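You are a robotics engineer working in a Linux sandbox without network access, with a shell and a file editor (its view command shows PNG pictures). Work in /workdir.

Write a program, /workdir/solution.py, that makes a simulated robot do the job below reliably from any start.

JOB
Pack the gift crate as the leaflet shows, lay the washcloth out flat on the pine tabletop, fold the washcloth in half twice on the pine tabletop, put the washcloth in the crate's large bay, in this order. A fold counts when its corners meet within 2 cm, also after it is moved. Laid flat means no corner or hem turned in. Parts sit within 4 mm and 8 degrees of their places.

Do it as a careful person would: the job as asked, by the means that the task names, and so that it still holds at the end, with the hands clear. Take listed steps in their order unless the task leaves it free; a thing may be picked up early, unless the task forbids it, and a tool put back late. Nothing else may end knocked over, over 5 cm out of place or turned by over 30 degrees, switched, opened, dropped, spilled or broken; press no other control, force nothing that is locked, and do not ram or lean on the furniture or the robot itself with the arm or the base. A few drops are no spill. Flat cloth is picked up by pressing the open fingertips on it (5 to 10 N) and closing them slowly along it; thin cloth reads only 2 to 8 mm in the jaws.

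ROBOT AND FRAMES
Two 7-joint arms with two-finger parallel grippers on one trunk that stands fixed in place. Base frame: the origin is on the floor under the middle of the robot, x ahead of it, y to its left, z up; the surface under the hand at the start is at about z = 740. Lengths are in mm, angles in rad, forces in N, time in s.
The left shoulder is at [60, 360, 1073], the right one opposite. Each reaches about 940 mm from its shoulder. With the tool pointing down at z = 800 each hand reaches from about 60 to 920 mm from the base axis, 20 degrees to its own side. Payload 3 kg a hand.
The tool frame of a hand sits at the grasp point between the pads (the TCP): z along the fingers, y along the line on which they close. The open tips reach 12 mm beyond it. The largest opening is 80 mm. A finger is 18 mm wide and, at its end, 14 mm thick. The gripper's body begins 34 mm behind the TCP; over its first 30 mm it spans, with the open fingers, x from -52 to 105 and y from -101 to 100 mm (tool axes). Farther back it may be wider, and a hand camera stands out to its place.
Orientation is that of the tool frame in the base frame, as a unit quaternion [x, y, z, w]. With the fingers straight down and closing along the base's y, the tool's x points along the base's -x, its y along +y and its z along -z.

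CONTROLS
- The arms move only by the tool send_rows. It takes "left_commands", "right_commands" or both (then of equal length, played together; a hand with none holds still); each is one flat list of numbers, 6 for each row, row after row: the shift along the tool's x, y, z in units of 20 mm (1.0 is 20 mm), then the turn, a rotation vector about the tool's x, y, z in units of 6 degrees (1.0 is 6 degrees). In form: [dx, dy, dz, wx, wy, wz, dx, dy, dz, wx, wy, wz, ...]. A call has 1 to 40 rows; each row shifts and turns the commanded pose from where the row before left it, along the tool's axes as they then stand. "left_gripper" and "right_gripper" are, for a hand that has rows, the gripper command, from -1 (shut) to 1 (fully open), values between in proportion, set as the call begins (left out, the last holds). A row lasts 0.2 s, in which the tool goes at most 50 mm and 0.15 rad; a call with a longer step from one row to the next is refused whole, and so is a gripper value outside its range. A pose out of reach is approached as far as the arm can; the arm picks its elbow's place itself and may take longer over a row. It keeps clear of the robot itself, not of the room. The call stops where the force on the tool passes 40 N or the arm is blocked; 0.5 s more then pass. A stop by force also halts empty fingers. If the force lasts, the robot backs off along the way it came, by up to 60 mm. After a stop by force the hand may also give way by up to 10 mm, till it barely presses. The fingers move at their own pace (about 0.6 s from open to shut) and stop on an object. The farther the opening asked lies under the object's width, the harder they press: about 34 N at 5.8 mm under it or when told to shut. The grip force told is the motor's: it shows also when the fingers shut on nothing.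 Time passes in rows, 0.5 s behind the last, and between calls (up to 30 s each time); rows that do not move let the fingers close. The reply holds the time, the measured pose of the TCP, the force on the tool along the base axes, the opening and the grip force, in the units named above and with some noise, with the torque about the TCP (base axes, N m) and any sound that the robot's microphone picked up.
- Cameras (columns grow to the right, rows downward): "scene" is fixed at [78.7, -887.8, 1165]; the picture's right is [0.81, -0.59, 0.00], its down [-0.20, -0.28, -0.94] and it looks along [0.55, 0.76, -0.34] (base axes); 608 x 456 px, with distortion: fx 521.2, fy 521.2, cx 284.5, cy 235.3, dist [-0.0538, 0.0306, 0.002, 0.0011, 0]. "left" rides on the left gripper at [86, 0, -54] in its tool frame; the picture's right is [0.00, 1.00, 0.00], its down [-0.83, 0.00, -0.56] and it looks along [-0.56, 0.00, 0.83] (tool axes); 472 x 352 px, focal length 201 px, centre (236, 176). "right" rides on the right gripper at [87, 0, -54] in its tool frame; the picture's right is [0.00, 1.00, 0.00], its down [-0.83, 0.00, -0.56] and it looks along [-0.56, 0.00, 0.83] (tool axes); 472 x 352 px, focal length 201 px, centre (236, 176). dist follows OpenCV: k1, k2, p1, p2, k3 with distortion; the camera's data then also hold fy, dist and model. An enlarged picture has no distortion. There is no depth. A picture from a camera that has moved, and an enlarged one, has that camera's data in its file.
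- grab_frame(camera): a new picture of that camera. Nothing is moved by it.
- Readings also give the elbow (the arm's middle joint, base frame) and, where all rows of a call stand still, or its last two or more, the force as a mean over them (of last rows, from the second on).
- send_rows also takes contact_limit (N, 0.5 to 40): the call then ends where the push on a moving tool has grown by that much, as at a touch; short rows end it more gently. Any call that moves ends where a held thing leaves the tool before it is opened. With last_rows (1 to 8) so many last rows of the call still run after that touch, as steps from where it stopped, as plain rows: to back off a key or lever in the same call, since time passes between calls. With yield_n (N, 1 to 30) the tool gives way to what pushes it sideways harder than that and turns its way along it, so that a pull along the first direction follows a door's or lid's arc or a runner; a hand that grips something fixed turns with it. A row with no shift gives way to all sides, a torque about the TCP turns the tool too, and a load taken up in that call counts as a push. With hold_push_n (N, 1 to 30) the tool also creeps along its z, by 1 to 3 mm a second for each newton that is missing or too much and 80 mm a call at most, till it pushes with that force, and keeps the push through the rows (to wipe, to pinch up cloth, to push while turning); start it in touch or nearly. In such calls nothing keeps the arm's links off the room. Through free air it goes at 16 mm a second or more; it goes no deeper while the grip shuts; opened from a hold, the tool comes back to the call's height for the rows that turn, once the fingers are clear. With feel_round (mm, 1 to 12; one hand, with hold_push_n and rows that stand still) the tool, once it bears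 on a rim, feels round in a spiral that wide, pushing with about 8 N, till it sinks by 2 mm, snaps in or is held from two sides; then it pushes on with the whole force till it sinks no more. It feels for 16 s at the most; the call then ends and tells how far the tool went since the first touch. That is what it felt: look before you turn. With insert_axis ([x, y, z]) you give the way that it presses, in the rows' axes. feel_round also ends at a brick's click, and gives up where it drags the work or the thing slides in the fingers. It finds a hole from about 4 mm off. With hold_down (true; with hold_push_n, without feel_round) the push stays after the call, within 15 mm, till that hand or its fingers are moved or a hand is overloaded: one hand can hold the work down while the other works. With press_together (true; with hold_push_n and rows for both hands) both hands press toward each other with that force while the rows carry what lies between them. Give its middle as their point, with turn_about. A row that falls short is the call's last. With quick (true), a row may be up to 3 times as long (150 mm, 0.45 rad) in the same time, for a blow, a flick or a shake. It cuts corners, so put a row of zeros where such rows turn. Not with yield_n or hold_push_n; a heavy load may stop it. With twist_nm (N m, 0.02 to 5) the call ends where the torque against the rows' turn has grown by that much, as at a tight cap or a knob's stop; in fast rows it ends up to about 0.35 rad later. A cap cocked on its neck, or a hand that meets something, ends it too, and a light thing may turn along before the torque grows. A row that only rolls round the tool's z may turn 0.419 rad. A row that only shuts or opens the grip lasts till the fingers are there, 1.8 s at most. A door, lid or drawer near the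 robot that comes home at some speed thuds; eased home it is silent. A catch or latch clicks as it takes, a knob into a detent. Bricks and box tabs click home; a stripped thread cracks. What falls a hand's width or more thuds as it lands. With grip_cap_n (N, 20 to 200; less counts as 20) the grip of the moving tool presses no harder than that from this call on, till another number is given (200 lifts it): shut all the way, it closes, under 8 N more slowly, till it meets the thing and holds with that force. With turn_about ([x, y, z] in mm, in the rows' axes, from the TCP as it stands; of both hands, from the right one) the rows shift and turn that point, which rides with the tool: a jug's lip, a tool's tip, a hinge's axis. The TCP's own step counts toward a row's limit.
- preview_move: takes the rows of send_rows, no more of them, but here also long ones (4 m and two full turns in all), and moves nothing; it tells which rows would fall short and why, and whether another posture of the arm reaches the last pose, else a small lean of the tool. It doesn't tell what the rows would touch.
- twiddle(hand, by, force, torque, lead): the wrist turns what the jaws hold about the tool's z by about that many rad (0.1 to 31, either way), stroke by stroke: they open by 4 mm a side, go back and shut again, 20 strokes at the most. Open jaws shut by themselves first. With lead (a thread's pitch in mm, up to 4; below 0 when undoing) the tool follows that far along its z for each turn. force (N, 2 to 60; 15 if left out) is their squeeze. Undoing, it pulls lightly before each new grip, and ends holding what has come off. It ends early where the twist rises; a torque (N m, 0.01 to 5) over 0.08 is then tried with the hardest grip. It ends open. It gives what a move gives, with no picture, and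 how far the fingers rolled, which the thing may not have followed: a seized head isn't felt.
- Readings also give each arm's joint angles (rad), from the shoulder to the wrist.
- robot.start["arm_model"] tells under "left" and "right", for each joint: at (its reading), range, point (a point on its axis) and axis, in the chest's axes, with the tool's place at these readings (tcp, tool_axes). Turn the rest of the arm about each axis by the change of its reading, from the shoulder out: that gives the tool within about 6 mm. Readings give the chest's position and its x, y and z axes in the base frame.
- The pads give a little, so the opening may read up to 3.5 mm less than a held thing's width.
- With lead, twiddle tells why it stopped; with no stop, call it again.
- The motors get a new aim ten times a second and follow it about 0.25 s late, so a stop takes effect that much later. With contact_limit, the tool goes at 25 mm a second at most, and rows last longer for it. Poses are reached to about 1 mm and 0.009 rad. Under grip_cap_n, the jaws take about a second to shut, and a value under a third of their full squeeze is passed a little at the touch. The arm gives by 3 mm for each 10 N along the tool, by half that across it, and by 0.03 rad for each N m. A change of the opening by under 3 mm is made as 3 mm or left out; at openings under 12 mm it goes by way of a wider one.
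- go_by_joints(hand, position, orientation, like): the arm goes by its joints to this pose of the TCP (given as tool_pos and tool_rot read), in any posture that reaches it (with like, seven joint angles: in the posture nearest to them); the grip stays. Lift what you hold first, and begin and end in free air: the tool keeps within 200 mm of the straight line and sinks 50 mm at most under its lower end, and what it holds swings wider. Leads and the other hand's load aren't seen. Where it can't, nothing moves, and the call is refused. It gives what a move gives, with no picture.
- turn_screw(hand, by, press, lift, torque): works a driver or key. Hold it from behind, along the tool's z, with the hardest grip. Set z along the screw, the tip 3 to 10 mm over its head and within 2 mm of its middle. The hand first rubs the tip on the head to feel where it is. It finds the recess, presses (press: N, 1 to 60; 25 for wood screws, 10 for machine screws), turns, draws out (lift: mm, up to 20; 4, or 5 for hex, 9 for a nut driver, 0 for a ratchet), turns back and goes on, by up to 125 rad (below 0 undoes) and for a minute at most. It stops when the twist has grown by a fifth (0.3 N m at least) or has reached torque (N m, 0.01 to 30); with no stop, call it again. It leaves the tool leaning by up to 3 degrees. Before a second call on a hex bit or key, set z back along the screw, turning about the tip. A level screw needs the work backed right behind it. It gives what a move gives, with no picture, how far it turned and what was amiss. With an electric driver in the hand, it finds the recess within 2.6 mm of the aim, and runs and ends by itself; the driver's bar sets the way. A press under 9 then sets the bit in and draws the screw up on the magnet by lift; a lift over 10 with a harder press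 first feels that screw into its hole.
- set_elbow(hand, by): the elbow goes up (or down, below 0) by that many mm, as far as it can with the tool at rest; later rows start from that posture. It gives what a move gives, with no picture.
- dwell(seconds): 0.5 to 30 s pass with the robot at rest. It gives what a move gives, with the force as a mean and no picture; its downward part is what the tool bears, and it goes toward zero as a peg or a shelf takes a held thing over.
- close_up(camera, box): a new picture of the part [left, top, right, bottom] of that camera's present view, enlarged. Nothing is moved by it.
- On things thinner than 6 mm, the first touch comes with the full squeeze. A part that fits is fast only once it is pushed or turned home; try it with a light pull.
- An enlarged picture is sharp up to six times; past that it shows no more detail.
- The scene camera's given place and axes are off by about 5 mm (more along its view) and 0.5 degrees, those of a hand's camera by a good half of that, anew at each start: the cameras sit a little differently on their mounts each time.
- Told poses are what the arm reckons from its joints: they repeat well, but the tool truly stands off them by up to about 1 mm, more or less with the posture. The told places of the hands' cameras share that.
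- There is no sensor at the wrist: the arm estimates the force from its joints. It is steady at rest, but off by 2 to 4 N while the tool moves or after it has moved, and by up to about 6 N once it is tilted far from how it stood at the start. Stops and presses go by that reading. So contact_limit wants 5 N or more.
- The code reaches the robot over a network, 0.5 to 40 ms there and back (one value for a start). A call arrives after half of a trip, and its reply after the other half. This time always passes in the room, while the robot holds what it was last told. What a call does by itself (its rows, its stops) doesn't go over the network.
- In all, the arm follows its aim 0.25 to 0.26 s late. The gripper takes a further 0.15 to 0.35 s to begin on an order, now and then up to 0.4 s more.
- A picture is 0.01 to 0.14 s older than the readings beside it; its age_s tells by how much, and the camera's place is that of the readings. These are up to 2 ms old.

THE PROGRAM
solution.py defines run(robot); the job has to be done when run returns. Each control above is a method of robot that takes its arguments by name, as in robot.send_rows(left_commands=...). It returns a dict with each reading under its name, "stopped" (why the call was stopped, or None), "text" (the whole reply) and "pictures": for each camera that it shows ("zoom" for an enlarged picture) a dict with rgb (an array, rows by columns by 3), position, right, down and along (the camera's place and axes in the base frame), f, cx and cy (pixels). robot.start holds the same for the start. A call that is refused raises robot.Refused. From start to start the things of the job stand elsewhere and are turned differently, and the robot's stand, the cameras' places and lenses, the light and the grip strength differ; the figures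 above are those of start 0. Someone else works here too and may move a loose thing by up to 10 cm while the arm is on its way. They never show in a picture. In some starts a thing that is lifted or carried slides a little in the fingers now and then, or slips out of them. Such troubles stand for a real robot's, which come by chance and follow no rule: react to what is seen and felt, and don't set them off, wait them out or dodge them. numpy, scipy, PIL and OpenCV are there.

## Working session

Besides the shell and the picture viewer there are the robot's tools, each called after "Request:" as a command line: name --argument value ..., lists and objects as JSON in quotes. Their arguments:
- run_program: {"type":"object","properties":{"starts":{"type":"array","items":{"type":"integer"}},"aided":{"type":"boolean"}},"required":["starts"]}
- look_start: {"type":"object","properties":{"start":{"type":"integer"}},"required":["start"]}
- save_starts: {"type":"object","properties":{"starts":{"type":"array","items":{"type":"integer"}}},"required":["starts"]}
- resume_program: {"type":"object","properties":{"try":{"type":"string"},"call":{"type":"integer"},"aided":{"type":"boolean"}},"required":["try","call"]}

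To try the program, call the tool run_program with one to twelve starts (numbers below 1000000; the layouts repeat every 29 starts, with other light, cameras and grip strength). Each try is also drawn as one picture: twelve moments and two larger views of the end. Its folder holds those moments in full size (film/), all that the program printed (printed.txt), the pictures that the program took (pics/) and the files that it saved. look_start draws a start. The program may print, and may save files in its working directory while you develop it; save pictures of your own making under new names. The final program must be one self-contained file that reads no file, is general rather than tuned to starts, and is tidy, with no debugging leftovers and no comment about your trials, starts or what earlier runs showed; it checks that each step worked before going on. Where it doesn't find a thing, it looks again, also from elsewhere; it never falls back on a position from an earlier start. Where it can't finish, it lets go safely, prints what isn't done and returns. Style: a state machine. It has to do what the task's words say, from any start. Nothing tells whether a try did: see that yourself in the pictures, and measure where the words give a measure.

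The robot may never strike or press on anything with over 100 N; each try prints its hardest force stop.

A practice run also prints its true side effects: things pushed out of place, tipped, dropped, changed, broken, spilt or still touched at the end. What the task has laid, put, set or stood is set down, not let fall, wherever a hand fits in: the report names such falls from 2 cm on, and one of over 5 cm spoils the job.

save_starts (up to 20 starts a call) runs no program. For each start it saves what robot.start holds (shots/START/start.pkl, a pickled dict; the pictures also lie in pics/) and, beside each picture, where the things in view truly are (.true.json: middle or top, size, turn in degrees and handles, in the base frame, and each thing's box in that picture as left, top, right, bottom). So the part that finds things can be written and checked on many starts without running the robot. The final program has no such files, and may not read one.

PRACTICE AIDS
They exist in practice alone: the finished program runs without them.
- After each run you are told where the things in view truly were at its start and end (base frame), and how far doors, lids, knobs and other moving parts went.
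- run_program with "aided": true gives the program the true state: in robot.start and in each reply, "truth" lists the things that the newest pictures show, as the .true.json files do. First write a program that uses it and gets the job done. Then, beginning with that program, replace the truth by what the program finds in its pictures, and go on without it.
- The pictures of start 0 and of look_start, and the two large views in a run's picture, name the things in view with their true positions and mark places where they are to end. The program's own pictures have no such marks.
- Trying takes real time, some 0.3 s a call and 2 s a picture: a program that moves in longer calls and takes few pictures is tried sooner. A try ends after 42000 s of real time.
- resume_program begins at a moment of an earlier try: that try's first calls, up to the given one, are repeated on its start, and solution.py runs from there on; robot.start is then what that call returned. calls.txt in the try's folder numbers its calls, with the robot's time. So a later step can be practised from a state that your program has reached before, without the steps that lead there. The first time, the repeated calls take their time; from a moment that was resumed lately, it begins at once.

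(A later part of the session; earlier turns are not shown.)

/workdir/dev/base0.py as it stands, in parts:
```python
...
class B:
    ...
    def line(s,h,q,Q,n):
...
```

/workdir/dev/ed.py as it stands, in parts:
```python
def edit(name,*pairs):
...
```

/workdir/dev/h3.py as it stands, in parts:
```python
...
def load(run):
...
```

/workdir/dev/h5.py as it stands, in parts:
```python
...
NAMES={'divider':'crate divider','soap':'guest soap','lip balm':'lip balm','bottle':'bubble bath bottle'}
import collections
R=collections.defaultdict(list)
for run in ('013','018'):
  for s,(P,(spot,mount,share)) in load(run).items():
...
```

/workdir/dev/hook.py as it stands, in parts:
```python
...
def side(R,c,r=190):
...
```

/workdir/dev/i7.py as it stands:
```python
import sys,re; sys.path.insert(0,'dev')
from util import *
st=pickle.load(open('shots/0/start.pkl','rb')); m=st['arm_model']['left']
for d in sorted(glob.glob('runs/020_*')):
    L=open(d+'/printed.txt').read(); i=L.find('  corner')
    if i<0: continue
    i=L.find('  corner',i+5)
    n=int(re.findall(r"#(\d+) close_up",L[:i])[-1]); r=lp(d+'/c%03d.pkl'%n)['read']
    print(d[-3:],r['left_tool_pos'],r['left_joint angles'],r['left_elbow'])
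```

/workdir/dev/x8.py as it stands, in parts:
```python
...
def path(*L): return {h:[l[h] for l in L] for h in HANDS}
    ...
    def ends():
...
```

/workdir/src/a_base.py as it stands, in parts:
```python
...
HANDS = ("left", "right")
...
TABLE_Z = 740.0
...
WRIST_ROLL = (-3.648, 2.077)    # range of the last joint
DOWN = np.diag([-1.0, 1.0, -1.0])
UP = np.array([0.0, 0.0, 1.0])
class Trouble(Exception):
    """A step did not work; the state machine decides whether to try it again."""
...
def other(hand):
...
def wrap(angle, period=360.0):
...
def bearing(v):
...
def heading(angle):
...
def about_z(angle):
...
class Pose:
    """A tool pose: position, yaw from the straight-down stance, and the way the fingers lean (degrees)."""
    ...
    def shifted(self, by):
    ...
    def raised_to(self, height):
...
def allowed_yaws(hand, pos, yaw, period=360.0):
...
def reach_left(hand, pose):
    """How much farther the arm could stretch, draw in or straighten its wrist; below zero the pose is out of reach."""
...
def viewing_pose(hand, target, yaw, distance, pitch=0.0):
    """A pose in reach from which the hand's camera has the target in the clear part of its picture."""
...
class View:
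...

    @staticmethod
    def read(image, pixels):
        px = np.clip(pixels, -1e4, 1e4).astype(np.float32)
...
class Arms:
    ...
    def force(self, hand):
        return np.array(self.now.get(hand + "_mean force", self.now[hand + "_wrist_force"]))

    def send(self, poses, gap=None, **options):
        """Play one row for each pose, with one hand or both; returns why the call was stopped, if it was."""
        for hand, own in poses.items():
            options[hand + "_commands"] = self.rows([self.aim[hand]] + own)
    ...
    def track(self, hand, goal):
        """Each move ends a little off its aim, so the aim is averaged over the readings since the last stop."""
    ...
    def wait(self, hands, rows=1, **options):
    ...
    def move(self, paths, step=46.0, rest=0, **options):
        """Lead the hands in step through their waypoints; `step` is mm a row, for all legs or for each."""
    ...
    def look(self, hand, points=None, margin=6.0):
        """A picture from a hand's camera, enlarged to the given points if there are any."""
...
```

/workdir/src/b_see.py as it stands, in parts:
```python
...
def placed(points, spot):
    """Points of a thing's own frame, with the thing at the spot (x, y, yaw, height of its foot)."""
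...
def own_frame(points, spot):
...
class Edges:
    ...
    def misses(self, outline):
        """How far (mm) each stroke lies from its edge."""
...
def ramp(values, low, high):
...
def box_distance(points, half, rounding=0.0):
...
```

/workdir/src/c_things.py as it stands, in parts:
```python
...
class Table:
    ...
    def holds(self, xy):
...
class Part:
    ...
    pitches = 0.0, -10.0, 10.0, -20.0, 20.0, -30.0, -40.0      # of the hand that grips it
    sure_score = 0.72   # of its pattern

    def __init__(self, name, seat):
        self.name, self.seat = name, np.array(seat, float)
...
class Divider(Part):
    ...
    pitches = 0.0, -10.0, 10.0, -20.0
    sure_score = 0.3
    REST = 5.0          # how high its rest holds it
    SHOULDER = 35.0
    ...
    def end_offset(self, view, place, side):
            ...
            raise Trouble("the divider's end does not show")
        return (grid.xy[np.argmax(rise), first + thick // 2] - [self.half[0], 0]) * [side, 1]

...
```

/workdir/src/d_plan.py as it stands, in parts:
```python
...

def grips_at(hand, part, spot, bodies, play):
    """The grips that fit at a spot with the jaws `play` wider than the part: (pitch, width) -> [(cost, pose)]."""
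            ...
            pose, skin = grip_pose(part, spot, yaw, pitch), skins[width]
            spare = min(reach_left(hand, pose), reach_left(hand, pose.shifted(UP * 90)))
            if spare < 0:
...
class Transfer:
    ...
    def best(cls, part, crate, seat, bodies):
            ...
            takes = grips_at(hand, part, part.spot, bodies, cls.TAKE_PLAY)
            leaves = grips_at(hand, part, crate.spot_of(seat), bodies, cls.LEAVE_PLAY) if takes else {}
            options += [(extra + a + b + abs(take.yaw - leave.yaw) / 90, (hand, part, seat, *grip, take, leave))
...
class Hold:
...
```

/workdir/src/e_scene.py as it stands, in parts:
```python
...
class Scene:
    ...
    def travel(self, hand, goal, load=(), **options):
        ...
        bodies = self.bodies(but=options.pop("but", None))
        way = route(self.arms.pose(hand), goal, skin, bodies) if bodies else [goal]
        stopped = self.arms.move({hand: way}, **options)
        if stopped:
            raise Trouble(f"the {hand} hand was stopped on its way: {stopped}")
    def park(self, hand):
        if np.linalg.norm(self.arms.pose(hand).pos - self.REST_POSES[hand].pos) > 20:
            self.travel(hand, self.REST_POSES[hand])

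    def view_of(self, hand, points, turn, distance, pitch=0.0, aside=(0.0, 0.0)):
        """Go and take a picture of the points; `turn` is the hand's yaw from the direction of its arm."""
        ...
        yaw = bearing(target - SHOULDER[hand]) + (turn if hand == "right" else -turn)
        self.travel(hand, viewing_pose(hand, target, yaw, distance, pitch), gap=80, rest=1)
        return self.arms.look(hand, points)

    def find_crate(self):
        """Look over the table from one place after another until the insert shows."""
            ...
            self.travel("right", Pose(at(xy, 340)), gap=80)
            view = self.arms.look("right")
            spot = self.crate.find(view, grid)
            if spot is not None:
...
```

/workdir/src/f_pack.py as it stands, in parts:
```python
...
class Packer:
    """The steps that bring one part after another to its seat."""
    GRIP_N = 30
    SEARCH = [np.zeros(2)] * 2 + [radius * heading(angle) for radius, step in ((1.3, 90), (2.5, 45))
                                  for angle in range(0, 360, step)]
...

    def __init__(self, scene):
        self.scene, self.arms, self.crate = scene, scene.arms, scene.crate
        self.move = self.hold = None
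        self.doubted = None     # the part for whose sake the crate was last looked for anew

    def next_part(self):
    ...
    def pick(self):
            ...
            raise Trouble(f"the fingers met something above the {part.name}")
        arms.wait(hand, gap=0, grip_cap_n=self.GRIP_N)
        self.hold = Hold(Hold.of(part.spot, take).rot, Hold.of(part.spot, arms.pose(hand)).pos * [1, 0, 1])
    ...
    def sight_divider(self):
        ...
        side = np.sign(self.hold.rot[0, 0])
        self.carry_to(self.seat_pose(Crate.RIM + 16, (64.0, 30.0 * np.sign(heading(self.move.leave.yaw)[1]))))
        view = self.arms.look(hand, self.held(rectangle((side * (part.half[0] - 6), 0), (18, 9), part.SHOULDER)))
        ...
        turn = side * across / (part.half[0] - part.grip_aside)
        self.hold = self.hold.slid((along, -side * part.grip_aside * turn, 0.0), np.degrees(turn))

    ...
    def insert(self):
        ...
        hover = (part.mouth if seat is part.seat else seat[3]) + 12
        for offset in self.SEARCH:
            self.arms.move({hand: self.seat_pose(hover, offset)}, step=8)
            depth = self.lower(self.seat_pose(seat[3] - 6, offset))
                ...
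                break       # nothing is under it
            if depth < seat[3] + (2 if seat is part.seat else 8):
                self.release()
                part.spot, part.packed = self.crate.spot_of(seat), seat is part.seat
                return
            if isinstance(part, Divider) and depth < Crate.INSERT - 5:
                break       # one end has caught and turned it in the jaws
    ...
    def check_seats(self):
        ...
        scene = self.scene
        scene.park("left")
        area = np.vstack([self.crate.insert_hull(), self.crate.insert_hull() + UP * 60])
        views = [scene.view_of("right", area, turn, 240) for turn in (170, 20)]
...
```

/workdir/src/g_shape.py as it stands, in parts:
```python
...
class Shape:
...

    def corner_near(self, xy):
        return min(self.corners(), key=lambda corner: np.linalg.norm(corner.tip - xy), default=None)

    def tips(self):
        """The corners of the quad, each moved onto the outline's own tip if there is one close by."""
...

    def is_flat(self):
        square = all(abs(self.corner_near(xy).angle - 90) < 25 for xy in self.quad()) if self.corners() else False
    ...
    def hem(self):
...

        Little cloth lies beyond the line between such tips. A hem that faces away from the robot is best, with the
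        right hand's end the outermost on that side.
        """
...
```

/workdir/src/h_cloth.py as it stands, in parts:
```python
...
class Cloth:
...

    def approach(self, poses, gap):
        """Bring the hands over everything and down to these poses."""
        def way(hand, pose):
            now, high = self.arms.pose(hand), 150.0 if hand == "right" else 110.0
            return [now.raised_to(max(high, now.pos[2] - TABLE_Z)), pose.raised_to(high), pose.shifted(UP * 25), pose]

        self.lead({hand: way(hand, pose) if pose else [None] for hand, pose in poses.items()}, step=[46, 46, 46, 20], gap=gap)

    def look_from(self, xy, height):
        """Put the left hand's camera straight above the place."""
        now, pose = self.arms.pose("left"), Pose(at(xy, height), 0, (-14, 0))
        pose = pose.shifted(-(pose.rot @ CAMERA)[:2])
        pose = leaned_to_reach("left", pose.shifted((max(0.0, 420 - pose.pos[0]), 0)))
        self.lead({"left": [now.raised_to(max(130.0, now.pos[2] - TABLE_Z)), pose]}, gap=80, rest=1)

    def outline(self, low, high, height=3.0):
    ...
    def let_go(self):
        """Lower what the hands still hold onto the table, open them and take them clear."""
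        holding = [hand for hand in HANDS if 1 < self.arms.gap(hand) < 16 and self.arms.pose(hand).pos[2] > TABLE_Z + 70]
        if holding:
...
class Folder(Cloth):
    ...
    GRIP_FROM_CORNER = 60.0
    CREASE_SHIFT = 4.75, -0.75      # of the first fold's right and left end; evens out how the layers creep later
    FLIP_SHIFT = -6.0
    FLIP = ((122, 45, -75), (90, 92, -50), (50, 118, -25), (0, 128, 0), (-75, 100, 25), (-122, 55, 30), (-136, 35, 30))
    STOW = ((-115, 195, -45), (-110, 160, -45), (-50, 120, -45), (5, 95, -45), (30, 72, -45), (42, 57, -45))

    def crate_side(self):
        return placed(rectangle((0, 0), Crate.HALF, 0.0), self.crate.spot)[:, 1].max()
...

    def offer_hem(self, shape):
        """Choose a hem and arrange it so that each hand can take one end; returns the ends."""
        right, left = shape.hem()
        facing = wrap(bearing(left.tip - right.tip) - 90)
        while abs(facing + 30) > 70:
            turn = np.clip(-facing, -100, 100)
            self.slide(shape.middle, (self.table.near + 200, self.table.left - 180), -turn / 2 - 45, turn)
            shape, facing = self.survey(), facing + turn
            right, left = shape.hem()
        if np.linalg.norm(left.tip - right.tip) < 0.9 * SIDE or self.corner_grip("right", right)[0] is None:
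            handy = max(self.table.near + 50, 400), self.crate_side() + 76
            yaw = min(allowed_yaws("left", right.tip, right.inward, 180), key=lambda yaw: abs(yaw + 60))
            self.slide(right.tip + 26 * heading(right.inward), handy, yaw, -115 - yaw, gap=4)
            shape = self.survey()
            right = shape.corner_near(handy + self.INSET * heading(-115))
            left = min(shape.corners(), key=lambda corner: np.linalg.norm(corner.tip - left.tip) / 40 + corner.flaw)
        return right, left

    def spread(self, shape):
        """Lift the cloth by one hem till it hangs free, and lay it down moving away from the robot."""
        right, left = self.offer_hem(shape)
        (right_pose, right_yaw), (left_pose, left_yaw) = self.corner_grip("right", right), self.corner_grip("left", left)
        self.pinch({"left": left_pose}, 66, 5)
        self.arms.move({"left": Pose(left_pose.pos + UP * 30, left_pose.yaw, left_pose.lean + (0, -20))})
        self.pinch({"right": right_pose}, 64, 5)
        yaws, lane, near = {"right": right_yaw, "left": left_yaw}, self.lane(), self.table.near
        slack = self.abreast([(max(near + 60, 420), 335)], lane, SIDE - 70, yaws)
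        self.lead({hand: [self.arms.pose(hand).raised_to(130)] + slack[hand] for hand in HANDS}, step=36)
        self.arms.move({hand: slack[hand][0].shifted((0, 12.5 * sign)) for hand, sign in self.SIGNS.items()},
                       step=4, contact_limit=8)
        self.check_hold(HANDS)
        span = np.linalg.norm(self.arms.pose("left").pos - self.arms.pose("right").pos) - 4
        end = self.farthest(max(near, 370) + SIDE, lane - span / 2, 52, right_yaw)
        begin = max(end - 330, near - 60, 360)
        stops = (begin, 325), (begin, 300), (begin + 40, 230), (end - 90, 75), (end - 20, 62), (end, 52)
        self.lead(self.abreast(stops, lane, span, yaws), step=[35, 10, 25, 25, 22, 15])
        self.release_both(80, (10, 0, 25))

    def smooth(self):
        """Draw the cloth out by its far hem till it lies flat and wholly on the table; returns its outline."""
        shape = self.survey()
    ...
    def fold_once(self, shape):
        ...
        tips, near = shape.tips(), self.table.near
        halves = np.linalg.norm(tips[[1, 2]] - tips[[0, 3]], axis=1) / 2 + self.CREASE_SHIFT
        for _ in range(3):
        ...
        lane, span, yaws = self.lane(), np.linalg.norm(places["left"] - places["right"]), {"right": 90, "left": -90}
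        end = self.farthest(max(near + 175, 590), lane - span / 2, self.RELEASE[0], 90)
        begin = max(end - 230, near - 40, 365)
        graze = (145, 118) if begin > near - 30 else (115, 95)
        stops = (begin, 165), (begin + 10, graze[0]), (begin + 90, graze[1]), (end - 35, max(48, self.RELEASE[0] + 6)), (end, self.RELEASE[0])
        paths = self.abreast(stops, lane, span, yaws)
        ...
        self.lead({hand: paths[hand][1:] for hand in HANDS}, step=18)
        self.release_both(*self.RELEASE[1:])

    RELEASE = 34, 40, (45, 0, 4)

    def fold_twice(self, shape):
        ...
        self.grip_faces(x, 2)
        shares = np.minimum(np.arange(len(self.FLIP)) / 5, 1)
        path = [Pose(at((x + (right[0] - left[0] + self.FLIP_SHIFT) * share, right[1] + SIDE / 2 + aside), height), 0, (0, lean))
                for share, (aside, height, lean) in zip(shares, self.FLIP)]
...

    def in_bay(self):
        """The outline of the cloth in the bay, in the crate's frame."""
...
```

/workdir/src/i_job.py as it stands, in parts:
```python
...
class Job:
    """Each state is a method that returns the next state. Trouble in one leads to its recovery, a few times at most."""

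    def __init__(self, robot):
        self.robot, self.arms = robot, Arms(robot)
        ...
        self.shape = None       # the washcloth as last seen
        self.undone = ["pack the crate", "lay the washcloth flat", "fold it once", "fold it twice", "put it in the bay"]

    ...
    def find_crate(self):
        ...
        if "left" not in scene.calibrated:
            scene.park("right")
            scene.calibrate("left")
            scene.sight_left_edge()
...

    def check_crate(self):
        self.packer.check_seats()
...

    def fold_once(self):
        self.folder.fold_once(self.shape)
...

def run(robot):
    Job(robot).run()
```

```bash
cd /workdir && sed -i '4d' dev/i7.py && python3 dev/i7.py; grep -h 'l\[-\?0\.[0-9],-\(89\|90\)' runs/0{19,20}_*/printed.txt | grep -v 'grip_cap\|contact' | cut -c1-75
```

```text
117 [513.4, 403.7, 929.3] [-0.59, 0.075, 0.501, 2.347, -0.065, 0.974, -0.049] [161.9, 380.0, 1383.0]
118 [541.3, 503.8, 929.6] [-1.066, 0.265, 0.817, 2.178, -0.291, 1.044, -0.066] [178.8, 450.8, 1363.1]
124 [540.9, 499.4, 930.1] [-0.881, 0.222, 0.632, 2.185, -0.222, 1.033, -0.106] [182.9, 432.9, 1367.0]
125 [540.9, 502.7, 931.3] [-2.124, -0.749, 1.751, 2.149, 0.688, 1.211, -0.778] [248.2, 211.1, 1295.1]
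126 [537.9, 501.6, 929.6] [-1.012, 0.239, 0.761, 2.192, -0.26, 1.037, -0.08] [178.9, 443.1, 1366.1]
127 [539.3, 502.0, 930.1] [-0.906, 0.218, 0.651, 2.194, -0.222, 1.021, -0.113] [180.8, 433.1, 1366.9]
128 [535.8, 451.1, 929.8] [-0.946, 0.194, 0.78, 2.244, -0.204, 1.012, -0.026] [176.1, 422.0, 1372.3]
  #189 t349.8 L[16] [531.4,546.7,743.9] y0.3 l[0.1,-89.8] F[0.1,-1.4,-5.8] 
  #209 t389.0 L[16] [526.4,546.8,748.5] y-0.3 l[-0.3,-90.1] F[0.9,-3.1,-5.0
  #173 t325.2 L[16] [523.7,447.5,743.7] y-0.5 l[-0.5,-90.2] F[0.9,-2.7,0.9]
  #188 t353.7 L[16] [520.5,447.2,747.4] y-0.2 l[0.0,-90.0] F[2.5,-1.7,0.1] 
  #175 t333.2 L[16] [569.5,446.3,743.1] y-0.2 l[0.1,-90.2] F[-1.7,1.1,-2.4]
  #190 t361.2 L[16] [579.3,446.3,748.1] y-0.0 l[-0.1,-90.2] F[-1.7,1.0,-4.6
  #185 t347.9 L[16] [572.7,447.2,744.2] y-0.3 l[-0.4,-89.7] F[-2.3,-2.7,1.0
  #205 t386.1 L[16] [577.7,446.1,748.0] y0.2 l[-0.1,-90.2] F[-1.0,-2.2,1.0]
  #389 t672.5 L[16] [523.3,396.7,743.8] y-0.6 l[-0.5,-90.0] F[1.7,0.0,-1.7]
  #409 t710.5 L[16] [515.6,396.8,747.4] y0.2 l[0.0,-90.0] F[0.2,2.5,-1.3] g
  #335 t636.4 L[16] [520.1,447.1,743.7] y0.0 l[-0.3,-90.2] F[1.0,0.9,0.5] g
  #355 t675.2 L[16] [518.7,446.1,747.8] y-0.5 l[-0.5,-89.8] F[1.0,0.5,0.1] 
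  #188 t350.2 L[16] [498.1,398.6,743.6] y-0.2 l[-0.0,-90.2] F[-1.8,2.8,3.6]
  #203 t377.5 L[16] [503.8,398.8,748.3] y0.3 l[0.1,-90.0] F[-2.0,1.9,2.3] g
  #206 t381.8 L[2] [504.0,389.0,748.5] y0.3 l[0.1,-89.8] F[-2.3,0.7,4.6] g5
  #207 t383.3 L[5] [503.5,418.9,900.2] y0.3 l[0.1,-89.7] F[-3.3,0.6,1.0] g5
  #224 t406.9 L[16] [530.3,500.2,743.8] y0.0 l[-0.1,-90.2] F[-0.4,0.8,-0.9]
  #239 t434.7 L[16] [528.8,499.6,748.2] y-0.0 l[0.1,-89.9] F[1.0,-0.5,-1.2]
  #182 t347.9 L[16] [530.1,495.4,743.8] y-0.6 l[-0.5,-90.0] F[-5.3,-2.7,0.2
  #202 t387.2 L[16] [534.1,496.1,747.6] y-0.2 l[-0.4,-89.8] F[-5.2,-3.9,1.4
  #202 t384.9 L[16] [528.8,495.6,744.3] y-0.3 l[-0.4,-90.0] F[0.0,1.6,0.3] 
  #217 t412.6 L[16] [520.9,495.7,748.7] y-0.6 l[-0.8,-90.2] F[-1.3,0.3,-0.3
  #240 t447.1 L[16] [527.3,497.3,744.2] y0.3 l[-0.0,-89.7] F[0.9,0.2,4.4] g
  #255 t474.6 L[16] [521.4,497.2,748.2] y0.3 l[0.5,-90.0] F[2.1,-0.8,3.7] g
  #252 t486.8 L[16] [524.5,446.4,744.1] y-0.3 l[-0.4,-89.8] F[2.7,1.1,1.9] 
  #272 t525.4 L[16] [520.6,446.4,747.5] y-0.2 l[-0.4,-90.1] F[2.4,3.4,1.3] 
```

```bash
cd /workdir; cat > dev/i8.py <<'EOF'
import sys,re; sys.path.insert(0,'dev')
from util import *
for d in sorted(glob.glob('runs/%s_*'%sys.argv[1])):
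    R=[pickle.load(open(f,'rb'))['read'] for f in sorted(glob.glob(d+'/c[0-9]*.pkl'))]
    o=d[-3:]
    for h in('left','right'):
        q=np.array([r[h+'_joint angles'] for r in R]); o+=' %s q3 %.1f..%.1f q5 %.1f..%.1f last %s'%(h[0],q[:,2].min(),q[:,2].max(),q[:,4].min(),q[:,4].max(),q[-1,[1,2,4]].round(1))
    print(o)
EOF
python3 dev/i8.py 020; cat dev/ed.py
```

```text
112 l q3 -0.0..0.9 q5 -1.0..0.1 last [ 0.9  0.6 -0.8] r q3 -0.3..2.5 q5 -0.9..0.7 last [ 0.7  2.1 -0.7]
117 l q3 -0.1..1.9 q5 -0.7..0.4 last [-0.4  1.4  0.4] r q3 -0.5..0.7 q5 -1.0..0.5 last [-0.4 -0.2 -0.1]
118 l q3 -0.1..1.0 q5 -0.6..0.1 last [ 0.8  0.4 -0.1] r q3 0.4..1.5 q5 -1.4..0.6 last [-0.7  1.   0.6]
121 l q3 -0.1..0.7 q5 -0.6..0.2 last [-0.4  0.5  0.2] r q3 0.1..0.8 q5 -0.6..0.1 last [ 0.8  0.7 -0.5]
122 l q3 -0.1..0.7 q5 -0.6..0.1 last [-0.4  0.5  0.1] r q3 0.3..2.5 q5 -1.0..0.8 last [ 0.9  1.  -0.9]
124 l q3 -0.1..0.8 q5 -0.6..0.1 last [ 0.8  0.3 -0.1] r q3 -0.0..0.9 q5 -0.8..0.4 last [-0.4  0.1  0. ]
125 l q3 -0.1..1.8 q5 -0.6..1.3 last [-1.4  1.2  1.3] r q3 0.1..1.5 q5 -0.9..0.4 last [-0.4  0.2  0.1]
126 l q3 -0.1..1.1 q5 -0.6..0.2 last [ 0.6  0.4 -0.1] r q3 -0.2..0.8 q5 -0.6..0.7 last [-0.4  0.2  0.1]
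127 l q3 -0.0..1.0 q5 -0.6..0.2 last [ 0.6  0.4 -0.1] r q3 -0.2..0.8 q5 -0.7..0.4 last [-0.4  0.3  0.1]
128 l q3 -0.2..1.8 q5 -0.6..0.3 last [ 0.6  0.4 -0.1] r q3 0.1..1.1 q5 -0.8..0.2 last [-0.4  0.5  0.2]
131 l q3 -0.1..0.9 q5 -1.2..0.3 last [-0.4  0.5  0.1] r q3 -0.2..2.4 q5 -0.9..0.8 last [-1.   2.4  0.8]
t58 l q3 -0.1..1.8 q5 -0.6..0.5 last [-0.5  1.6  0.5] r q3 -0.0..0.9 q5 -0.7..0.7 last [-0.4  0.   0. ]
def edit(name,*pairs):
    import glob
    f=glob.glob(f'/workdir/src/{name}_*.py')[0] if len(name)==1 else name; s=open(f).read()
    for p in pairs:
        if len(p)==2:
            assert s.count(p[0])==1,(name,s.count(p[0]),p[0][:70]); s=s.replace(*p)
        else:
            assert s.count(p[0])==1,(name,s.count(p[0]),p[0][:70]); a=s.index(p[0]); b=s.index(p[1],a+1) if p[1] else len(s); s=s[:a]+p[2]+s[b:]
    open(f,'w').write(s)
```

```bash
cd /workdir && for d in runs/0{19,20}_*; do awk -v s=${d#*start} '/^SHAPE/{sh=$0} /^FOLD[12]/{o=o" "sh" "($1=="FOLD2"?$4:"")} END{if(o)print s,o}' $d/printed.txt | sed 's/SHAPE//g; s/\. / /g; s/\.\]/]/g; s/  */ /g'; done; python3 dev/cl.py 020 118,124,126,127 FOLD2,BAY,BAYs 0.55
```

```text
104 0.50 [151 303 142 294] [4 7 2 4] 0.25 [148 144 151 151] [8 1 4 0] 24
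109 0.50 [144 296 151 299] [6 2 1 5] 0.25 [149 142 149 152] [3 3 4 6] 14
113 0.51 [149 296 150 299] [5 4 3 5] 0.25 [149 145 147 158] [5 6 5 1] 21
115 0.51 [148 298 151 297] [5 2 3 5] 0.25 [150 142 148 154] [6 3 4 1] 18
88 0.51 [154 299 145 297] [7 6 4 5] 0.26 [157 142 153 154] [7 5 7 7] 15
90 0.51 [151 302 149 295] [6 2 2 3] 0.26 [154 145 149 155] [10 1 6 6] 19
117 0.57 [162 299 174 297] [7 1 3 6] 0.28 [160 152 172 144] [4 3 6 3] 42
118 0.50 [149 302 149 294] [3 6 1 4] 0.25 [154 144 149 151] [1 4 4 4] 15
124 0.51 [150 299 149 296] [5 0 1 5] 0.26 [158 144 148 157] [7 3 4 0] 21
125 0.51 [148 297 151 297] [6 0 2 5] 
126 0.51 [149 301 149 295] [4 0 0 4] 0.26 [155 144 146 156] [4 1 3 2] 17
127 0.51 [151 296 146 300] [7 1 1 5] 0.25 [155 143 146 155] [4 2 3 2] 17
128 0.52 [152 298 152 298] [9 0 2 5] 0.26 [151 146 148 159] [8 1 6 8] 15
```

View /workdir/tmp/a.png

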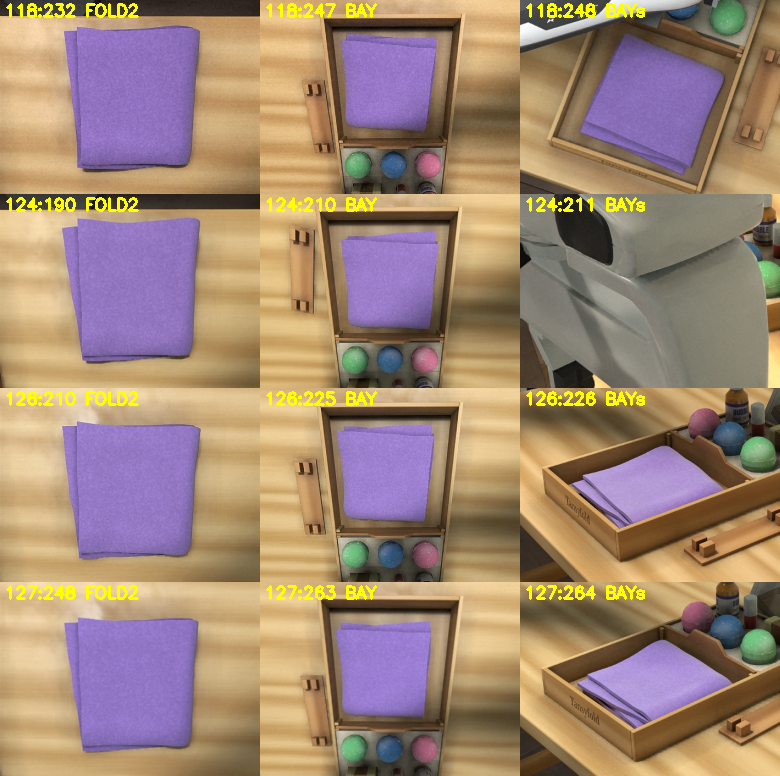

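```bash
cd /workdir && cat > tmp/e1.py <<'EOF'
import sys; sys.path.insert(0,'dev')
from ed import edit
edit('a',
('''    @staticmethod
    def rows(poses):''','''    def relax(self, hand):
        """Bring an elbow that has wandered aside back up; the tool has to be in free air."""
        joints, pose = np.array(self.now[hand + "_joint angles"]), self.pose(hand)
        if abs(joints[2] - ELBOW_ROLL) > 0.5:
            joints[[0, 2, 4]] = joints[0] + joints[2] - ELBOW_ROLL, ELBOW_ROLL, 0.0
            with contextlib.suppress(self.robot.Refused):
                self.now = self.robot.go_by_joints(hand=hand, position=pose.pos.tolist(), like=joints.tolist(),
                                                   orientation=list(self.now[hand + "_tool_rot"]))
                self.track(hand, None)

    @staticmethod
    def rows(poses):'''),
('import collections\n','import collections\nimport contextlib\n'),
('DOWN = np.diag','ELBOW_ROLL = 0.45               # of the third joint, with the elbow up and a little out\nDOWN = np.diag'),
('''        return np.array(self.now.get(hand + "_mean force", self.now[hand + "_wrist_force"]))
''','''        return np.array(self.now.get(hand + "_mean force", self.now[hand + "_wrist_force"]))

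    def height(self, hand):
        return self.pose(hand).pos[2] - TABLE_Z
'''))
edit('c',
('''    sure_score = 0.72   # of its pattern
''','''    sure_score = 0.72   # of its pattern
    detour = 0.0, 0.0   # how far from its seat it is held to be looked at
'''),
('''    sure_score = 0.3
''','''    sure_score, detour = 0.3, (64.0, 30.0)
    GLARE = 1.6         # by so much a bright ground eats into its dark end
'''),
('- [self.half[0], 0]) * [side, 1]','- [self.half[0] - self.GLARE, 0]) * [side, 1]'))
edit('d',
('def grips_at(hand, part, spot, bodies, play):','def grips_at(hand, part, spot, bodies, play, detour=(0.0, 0.0)):'),
('reach_left(hand, pose.shifted(UP * 90)))','reach_left(hand, pose.shifted(np.r_[detour, 90])))'),
('bodies, cls.LEAVE_PLAY) if','bodies, cls.LEAVE_PLAY, part.detour) if'))
edit('e',
('''        way = route(self.arms.pose(hand), goal, skin, bodies) if bodies else [goal]
        stopped = self.arms.move({hand: way}, **options)
''','''        for _ in range(4):      # the arm may fall a little short on the way and still reach the goal
            way = route(self.arms.pose(hand), goal, skin, bodies) if bodies else [goal]
            stopped = self.arms.move({hand: way}, **options)
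            if stopped != "out of reach":
                break
'''),
('''            self.travel(hand, self.REST_POSES[hand])
''','''            self.travel(hand, self.REST_POSES[hand])
            self.arms.relax(hand)
'''),
('''        self.travel(hand, viewing_pose(''','''        self.park(other(hand))
        self.travel(hand, viewing_pose('''),
('''            view = self.arms.look("right")
''','''            self.arms.relax("right")
            view = self.arms.look("right")
'''))
edit('f',
('    GRIP_N = 30\n','    GRIP_N, SQUEEZE = 30, 6.5       # jaws told to shut all the way would shoot a slipping ball off\n'),
('arms.wait(hand, gap=0, grip_cap_n=self.GRIP_N)','arms.wait(hand, gap=self.move.width - self.SQUEEZE, grip_cap_n=self.GRIP_N)'),
('(64.0, 30.0 * np.sign(heading(self.move.leave.yaw)[1]))))','np.multiply(part.detour, (1, np.sign(heading(self.move.leave.yaw)[1])))))'),
('self.hold.slid((along, -side','self.hold.slid((along / 2, -side'),
('''        for offset in self.SEARCH:
''','''        for attempt, offset in enumerate(self.SEARCH):
'''),
('''            if depth < seat[3] + (2 if seat is part.seat else 8):
''','''            if depth < seat[3] + (8.5 if attempt else 2):       # it may have slid down in the jaws
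'''),
('if isinstance(part, Divider) and depth < Crate.INSERT - 5:','if isinstance(part, Divider) and 14 < depth < Crate.INSERT - 5:'),
('''        scene.park("left")
        area''','''        area'''))
edit('i',('''            scene.park("right")
            scene.calibrate("left")''','''            scene.calibrate("left")'''))
edit('g',
('    def is_flat(self):',None,'''    def is_oblong(self, depth, width, least, most):
        """Whether it has four corners, and sides that differ from these by no less and no more than told."""
        over = self.sides() - (depth, width, depth, width)
        return (self.misses(self.quad()).max() < 13 and least < over.min() and over.max() < most
                and abs(self.area - depth * width) < 0.035 * SIDE ** 2)

    def is_flat(self):
        return self.is_oblong(SIDE, SIDE, -11, 15)

    def is_strip(self):
        return self.is_oblong(SIDE / 2, SIDE, -13, 11)

    def is_packet(self):
        return self.is_oblong(SIDE / 2, SIDE / 2, -15, 17)

    def hem(self, failed=()):
        """The two tips most likely to be the ends of one hem, for the right hand and the left.

        Little cloth lies beyond the line between such tips. A hem that faces away from the robot is best, and a
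        doubtful tip is likelier a corner if it is the outermost. `failed` are the ends of one that proved wrong.
        """
        def cost(pair):
            right, left = pair
            span, facing = np.linalg.norm(left.tip - right.tip), bearing(left.tip - right.tip) - 90
            beyond = np.max((self.line - right.tip) @ heading(facing))
            inner = min(right.tip[1] - self.line[:, 1].min(), 60.0) * ramp(right.flaw, 1.5, 3.5)
            again = len(failed) and all(np.linalg.norm(corner.tip - xy) < 75 for corner, xy in zip(pair, failed))
            return (min(right.flaw, 7.0) + min(left.flaw, 7.0) + beyond / 20 + abs(wrap(facing)) / 60 + inner / 10
                    + 8 * again + 20 * (not 130 < span < SIDE + 20))

        pairs = list(itertools.permutations(self.corners(), 2))
        if not pairs:
            raise Trouble("no two corners of the washcloth show")
        return min(pairs, key=cost)
'''))
EOF
python3 tmp/e1.py && python3 dev/i4.py
```

```text
012 0 10 2:8.5/41/y2 R3:2.1/98/y88 0:6.7/160/y237 Lx:2.5/88/y261 x:9.8/165/y228 x:8.3/154/y139
012 15 10 2:7.4/57/y0 R3:2.2/96/y179 Lx:3.4/93/y293 x:6.6/91/y170
012 17 16 x:11.0/38/y0 x:11.6/161/y28 R3:2.2/96/y147 Lx:3.6/82/y289 x:9.9/107/y172
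012 2 10 2:95.0/4/y1 R3:2.4/94/y165 Lx:4.0/86/y270 x:5.6/128/y218 x:5.3/100/y150
012 21 8 x:12.0/95/y9 R3:2.2/96/y109 Lx:3.8/89/y251 x:5.2/124/y202 x:5.9/110/y122
012 5 16 x:6.8/94/y6 Rx:9.8/113/y0 L3:2.3/96/y150 x:3.6/85/y268 x:4.7/124/y213 x:8.1/114/y146
013 73 89 2:25.2/18/y1 R3:1.9/97/y143 Lx:3.0/96/y285 x:12.7/92/y172
013 79 80 2:11.7/48/y1 R3:2.1/97/y148 Lx:4.2/90/y283 x:5.7/127/y231 x:5.8/103/y156 x:5.3/129/y47
013 85 154 2:25.4/18/y0 R3:1.5/90/y131 Lx:3.3/93/y280 x:5.0/121/y234 x:9.1/87/y175
020 128 125 2:6.9/78/y0 x:3.7/110/y58 R3:2.1/99/y206 Lx:4.6/97/y296 x:4.5/125/y245 x:5.5/83/y157
020 128 131 x:3.9/112/y-1 R3:1.8/98/y52 Lx:4.2/106/y212 0:2.2/85/y279 x:6.7/97/y253 1:11.3/146/y197 x:6.7/104/y182 2:5.2/79/y76
020 128 147 Lx:2.3/92/y35 0:7.6/49/y340 R1:1.6/97/y198
020 128 153 Lx:2.1/92/y35 0:7.3/50/y340 R1:1.6/96/y198
020 128 156 Lx:2.1/92/y35 0:7.8/49/y340 R1:1.6/96/y198
020 128 172 Lx:5.7/69/y2 0:4.9/51/y355 R1:1.7/96/y194
020 128 178 Lx:5.8/68/y2 0:5.0/50/y356 R1:1.7/96/y194
020 128 181 Lx:5.9/68/y2 0:5.0/49/y356 R1:1.6/96/y194
17 bad of 90
```

```bash
cd /workdir && cat > tmp/e2.py <<'EOF'
import sys; sys.path.insert(0,'dev')
from ed import edit
edit('g',
(' * ramp(right.flaw, 1.5, 3.5)',' * (not failed)'),
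('again = len(failed) and','again = bool(failed) and'),
('''is best, and a
        doubtful tip is likelier a corner if it is the outermost. `failed`''','''is best, with the
        right hand's end the outermost on that side. `failed`'''))
edit('h',
('    def approach(self, poses, gap):','    def look_from','''    def approach(self, poses, gap):
        """Bring the hands over everything and down to these poses."""
        skin, bodies = Gripper(None, 80).skin(), self.scene.bodies()

        def way(hand, pose):
            now = self.arms.pose(hand).raised_to(max(100.0, self.arms.height(hand)))
            return [now] + route(now, pose.raised_to(100), skin, bodies)

        self.lead({hand: way(hand, pose) if pose else [None] for hand, pose in poses.items()}, gap=gap)
        self.lead({hand: [pose.shifted(UP * 25), pose] for hand, pose in poses.items()}, step=[46, 20])

'''),
('''        self.lead({"left": [now.raised_to(max(130.0, now.pos[2] - TABLE_Z)), pose]}, gap=80, rest=1)
''','''        self.lead({"left": [now.raised_to(max(130.0, self.arms.height("left"))), pose]}, gap=80, rest=1)
        self.arms.relax("left")
'''),
('and self.arms.pose(hand).pos[2] > TABLE_Z + 70]','and self.arms.height(hand) > 70]'),
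('''    CREASE_SHIFT = 4.75, -0.75      # of the first fold's right and left end; evens out how the layers creep later
    FLIP_SHIFT = -6.0
''','''    FLIP_SHIFT = -2.0
'''),
('''    def crate_side(self):''','''    def __init__(self, scene):
        super().__init__(scene)
        self.laid_ends = []     # where the hands last left what they took for a hem

    def crate_side(self):'''),
('    def offer_hem(self, shape):','    def fold_once','''    def offer_hem(self, shape):
        """Choose a hem and arrange it so that each hand can take one end; returns the ends."""
        right, left = shape.hem(self.laid_ends)
        facing = wrap(bearing(left.tip - right.tip) - 90)
        while abs(facing + 30) > 70:
            turn, middle = np.clip(-facing, -100, 100), np.array([self.table.near + 200, self.table.left - 180])
            self.slide(shape.middle, middle, -turn / 2 - 45, turn)
            tips = [middle + about_z(turn)[:2, :2] @ (corner.tip - shape.middle) for corner in (right, left)]
            shape, facing = self.survey(), facing + turn
            right, left = (shape.corner_near(tip, 12) for tip in tips)
        if (np.linalg.norm(left.tip - right.tip) < 0.9 * SIDE or left.tip[1] < right.tip[1] + 110
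                or self.corner_grip("right", right)[0] is None):
            handy = max(self.table.near + 50, 400), self.crate_side() + 76
            yaw = min(allowed_yaws("left", right.tip, right.inward, 180), key=lambda yaw: abs(yaw + 60))
            self.slide(right.tip + 26 * heading(right.inward), handy, yaw, -115 - yaw, gap=4)
            shape = self.survey()
            right, left = shape.corner_near(handy + self.INSET * heading(-115)), shape.corner_near(left.tip, 40)
        return right, left

    def take_hem(self, shape):
        """Pinch both ends of a hem; returns the yaws with which the hands hold it across the table."""
        right, left = self.offer_hem(shape)
        (right_pose, right_yaw), (left_pose, left_yaw) = self.corner_grip("right", right), self.corner_grip("left", left)
        self.laid_ends = [right.tip, left.tip] if None in (right_pose, left_pose) else []
        self.pinch({"left": right_pose and left_pose}, 66, 5)
        aside = np.r_[15 * heading(bearing(left.tip - right.tip) + 100), 30]        # room for the other arm
        self.arms.move({"left": Pose(left_pose.pos + aside, left_pose.yaw, left_pose.lean + (0, -28))})
        self.pinch({"right": right_pose}, 64, 5)
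        return {"right": right_yaw, "left": left_yaw}

    def span(self):
        return np.linalg.norm(self.arms.pose("left").pos - self.arms.pose("right").pos)

    def spread(self, shape):
        """Lift the cloth by one hem till it hangs free, and lay it down moving away from the robot."""
        yaws, lane, near = self.take_hem(shape), self.lane(), self.table.near
        slack, taut = (self.abreast([(max(near + 60, 420), 335)], lane, span, yaws)
                       for span in (min(self.span(), SIDE - 70), SIDE - 45))
        self.lead({hand: [self.arms.pose(hand).raised_to(130)] + slack[hand] for hand in HANDS}, step=36)
        self.arms.move({hand: taut[hand][0] or slack[hand] for hand in HANDS}, step=4, contact_limit=8)
        self.check_hold(HANDS)
        span = self.span() - 4
        end = self.farthest(max(near, 410) + SIDE, lane - span / 2, 52, yaws["right"])
        begin = max(end - 350, near - 60, 360)
        stops = (begin, 325), (begin, 300), (begin + 40, 230), (end - 90, 75), (end - 20, 62), (end, 52)
        self.lead(self.abreast(stops, lane, span, yaws), step=[20, 8, 25, 25, 22, 15])
        self.laid_ends = [self.arms.pose(hand).pos[:2] for hand in self.SIGNS]
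        self.release_both(80, (10, 0, 25))

    def smooth(self):
        """Draw the cloth out by its far hem till it lies flat and wholly on the table; returns its outline."""
        shape = self.survey()
        for _ in range(3):
            if shape.area < 0.65 * SIDE ** 2:
                break
            far, rolled = shape.quad()[1:3].mean(0), SIDE - shape.sides()[[0, 2]].min()
            ahead = max(np.clip(3 * rolled - 20, 25, 70), self.table.near + 20 + SIDE - far[0])
            aside = np.clip(0.0, self.crate_side() + 12 - shape.line[:, 1].min(), self.table.left - 8 - shape.line[:, 1].max())
            self.slide(far - (45, 0), far + (ahead - 45, aside))
            shape = self.survey()
            if shape.is_flat() and self.table.holds(shape.line).all() or not shape.is_open():
                break
        if shape.is_open():
            self.laid_ends = []
        return shape

'''),
(' / 2 + self.CREASE_SHIFT',' / 2 + 2'),
('self.RELEASE[0], 90)','34, 90)'),
('(end - 35, max(48, self.RELEASE[0] + 6)), (end, self.RELEASE[0])','(end - 35, 48), (end, 34)'),
('''        self.release_both(*self.RELEASE[1:])

    RELEASE = 34, 40, (45, 0, 4)
''','''        self.release_both(40, (45, 0, 4))
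'''),
('''        shares = np.minimum(np.arange(len(self.FLIP)) / 5, 1)
''','''        shares = np.interp([aside for aside, _, _ in self.FLIP], (-122, 122), (1, 0))
'''),
('    def in_bay(self):',None,'''    def view_bay(self):
        bay = placed(np.r_[Crate.BAY, 0.0], self.crate.spot)[:2]
        self.look_from(bay, 260)
        self.scene.sight_crate("left", 7.0)
        return self.outline(bay - 170, bay + 170, 22.0)

    def in_bay(self, shape):
        own = own_frame(np.pad(shape.line, ((0, 0), (0, 1))), self.crate.spot)[:, :2]
        return box_distance(own - Crate.BAY, Crate.BAY_HALF).max() < 4
'''))
edit('g',
('    def corner_near(self, xy):','    def tips','''    def corner_near(self, xy, fussiness=0.0):
        """The nearest tip, where each unit of its flaw counts as so many millimetres."""
        return min(self.corners(), key=lambda corner: np.linalg.norm(corner.tip - xy) + fussiness * corner.flaw, default=None)

'''))
edit('i',
('''        self.undone = ["pack''','''    def find_crate(self):''','''        self.steps_done = 0

    def run(self):
        recovery = {
            self.find_crate: (self.find_crate, 5), self.find_parts: (self.find_crate, 3),
            self.pick: (self.put_back, 14), self.carry: (self.put_back, 12), self.insert: (self.put_back, 10),
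            self.put_back: (self.find_crate, 5), self.check_crate: (self.find_crate, 3),
            self.spread: (self.free_hands, 8),
        }
        troubles, state = collections.Counter(), self.find_crate
        while state:
            try:
                state = state()
            except (Trouble, self.robot.Refused) as trouble:
                print(f"{state.__name__}: {trouble}")
                troubles[state] += 1
                fallback, most = recovery.get(state, (self.free_hands, 4))
                state = fallback if troubles[state] <= most else self.give_up
        undone = self.STEPS[self.steps_done:]
        print("Not done: " + ", ".join(undone) if undone else "The job is done.")

'''),
('''    def __init__(self, robot):''','''    STEPS = "pack the crate", "lay the washcloth flat", "fold it once", "fold it twice", "put it in the bay"

    def __init__(self, robot):'''),
('''at most."""

    STEPS''','''at most."""
    STEPS'''),
('    def check_crate(self):','def run(robot):','''    def confirm(self, step, worked=True):
        """Count the step as done, and those after it as still to do."""
        self.steps_done = self.STEPS.index(step) + bool(worked)
        if not worked:
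            raise Trouble(f"it did not work to {step}")

    def check_crate(self):
        self.packer.check_seats()
        self.confirm("pack the crate")
        self.scene.park("right")
        return self.spread

    def spread(self):
        self.steps_done = 1
        self.folder.spread(self.shape or self.folder.survey())
        self.shape = self.folder.smooth()
        self.confirm("lay the washcloth flat", self.shape.is_flat())
        return self.fold_once

    def fold_once(self):
        self.folder.fold_once(self.shape)
        self.shape = self.folder.survey(6.0)
        self.confirm("fold it once", self.shape.is_strip())
        return self.fold_twice

    def fold_twice(self):
        self.folder.fold_twice(self.shape)
        self.shape = self.folder.survey(15.0)
        self.confirm("fold it twice", self.shape.is_packet())
        return self.stow

    def stow(self):
        self.folder.stow(self.shape)
        self.shape = self.folder.view_bay()
        self.confirm("put it in the bay", self.shape.is_packet() and self.folder.in_bay(self.shape))
        return self.finish

    def free_hands(self):
        """Let go of the washcloth and go on from the shape that it has."""
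        self.folder.let_go()
        self.shape = self.folder.survey(6.0)
        if self.shape.is_flat():
            self.confirm("lay the washcloth flat")
            return self.fold_once
        if self.steps_done >= 3 and self.shape.is_strip():
            return self.fold_twice
        return self.stow if self.steps_done >= 4 and self.shape.is_packet() else self.spread

    def give_up(self):
        with contextlib.suppress(Trouble, self.robot.Refused):
            self.folder.let_go() if self.steps_done else self.packer.put_back()
        return self.finish

    def finish(self):
        for hand in HANDS:
            with contextlib.suppress(Trouble, self.robot.Refused):
                self.scene.park(hand)


'''))
EOF
python3 tmp/e2.py && python3 dev/i4.py | cut -c1-110
```

```text
012 17 16 Rx:11.0/38/y0 x:11.6/161/y28 L3:2.2/96/y147 x:3.6/82/y289 x:9.9/107/y172
012 21 8 Rx:12.0/95/y9 L3:2.2/96/y109 x:3.8/89/y251 x:5.2/124/y202 x:5.9/110/y122
012 5 16 x:6.8/94/y6 Rx:9.8/113/y0 L3:2.3/96/y150 x:3.6/85/y268 x:4.7/124/y213 x:8.1/114/y146
020 128 131 Rx:3.9/112/y-1 L3:1.8/98/y52 x:4.2/106/y212 0:2.2/85/y279 x:6.7/97/y253 1:11.3/146/y197 x:6.7/104/
020 128 147 Rx:2.3/92/y35 L0:7.6/49/y340 1:1.6/97/y198
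020 128 153 Rx:2.1/92/y35 L0:7.3/50/y340 1:1.6/96/y198
020 128 156 Rx:2.1/92/y35 L0:7.8/49/y340 1:1.6/96/y198
7 bad of 90
```

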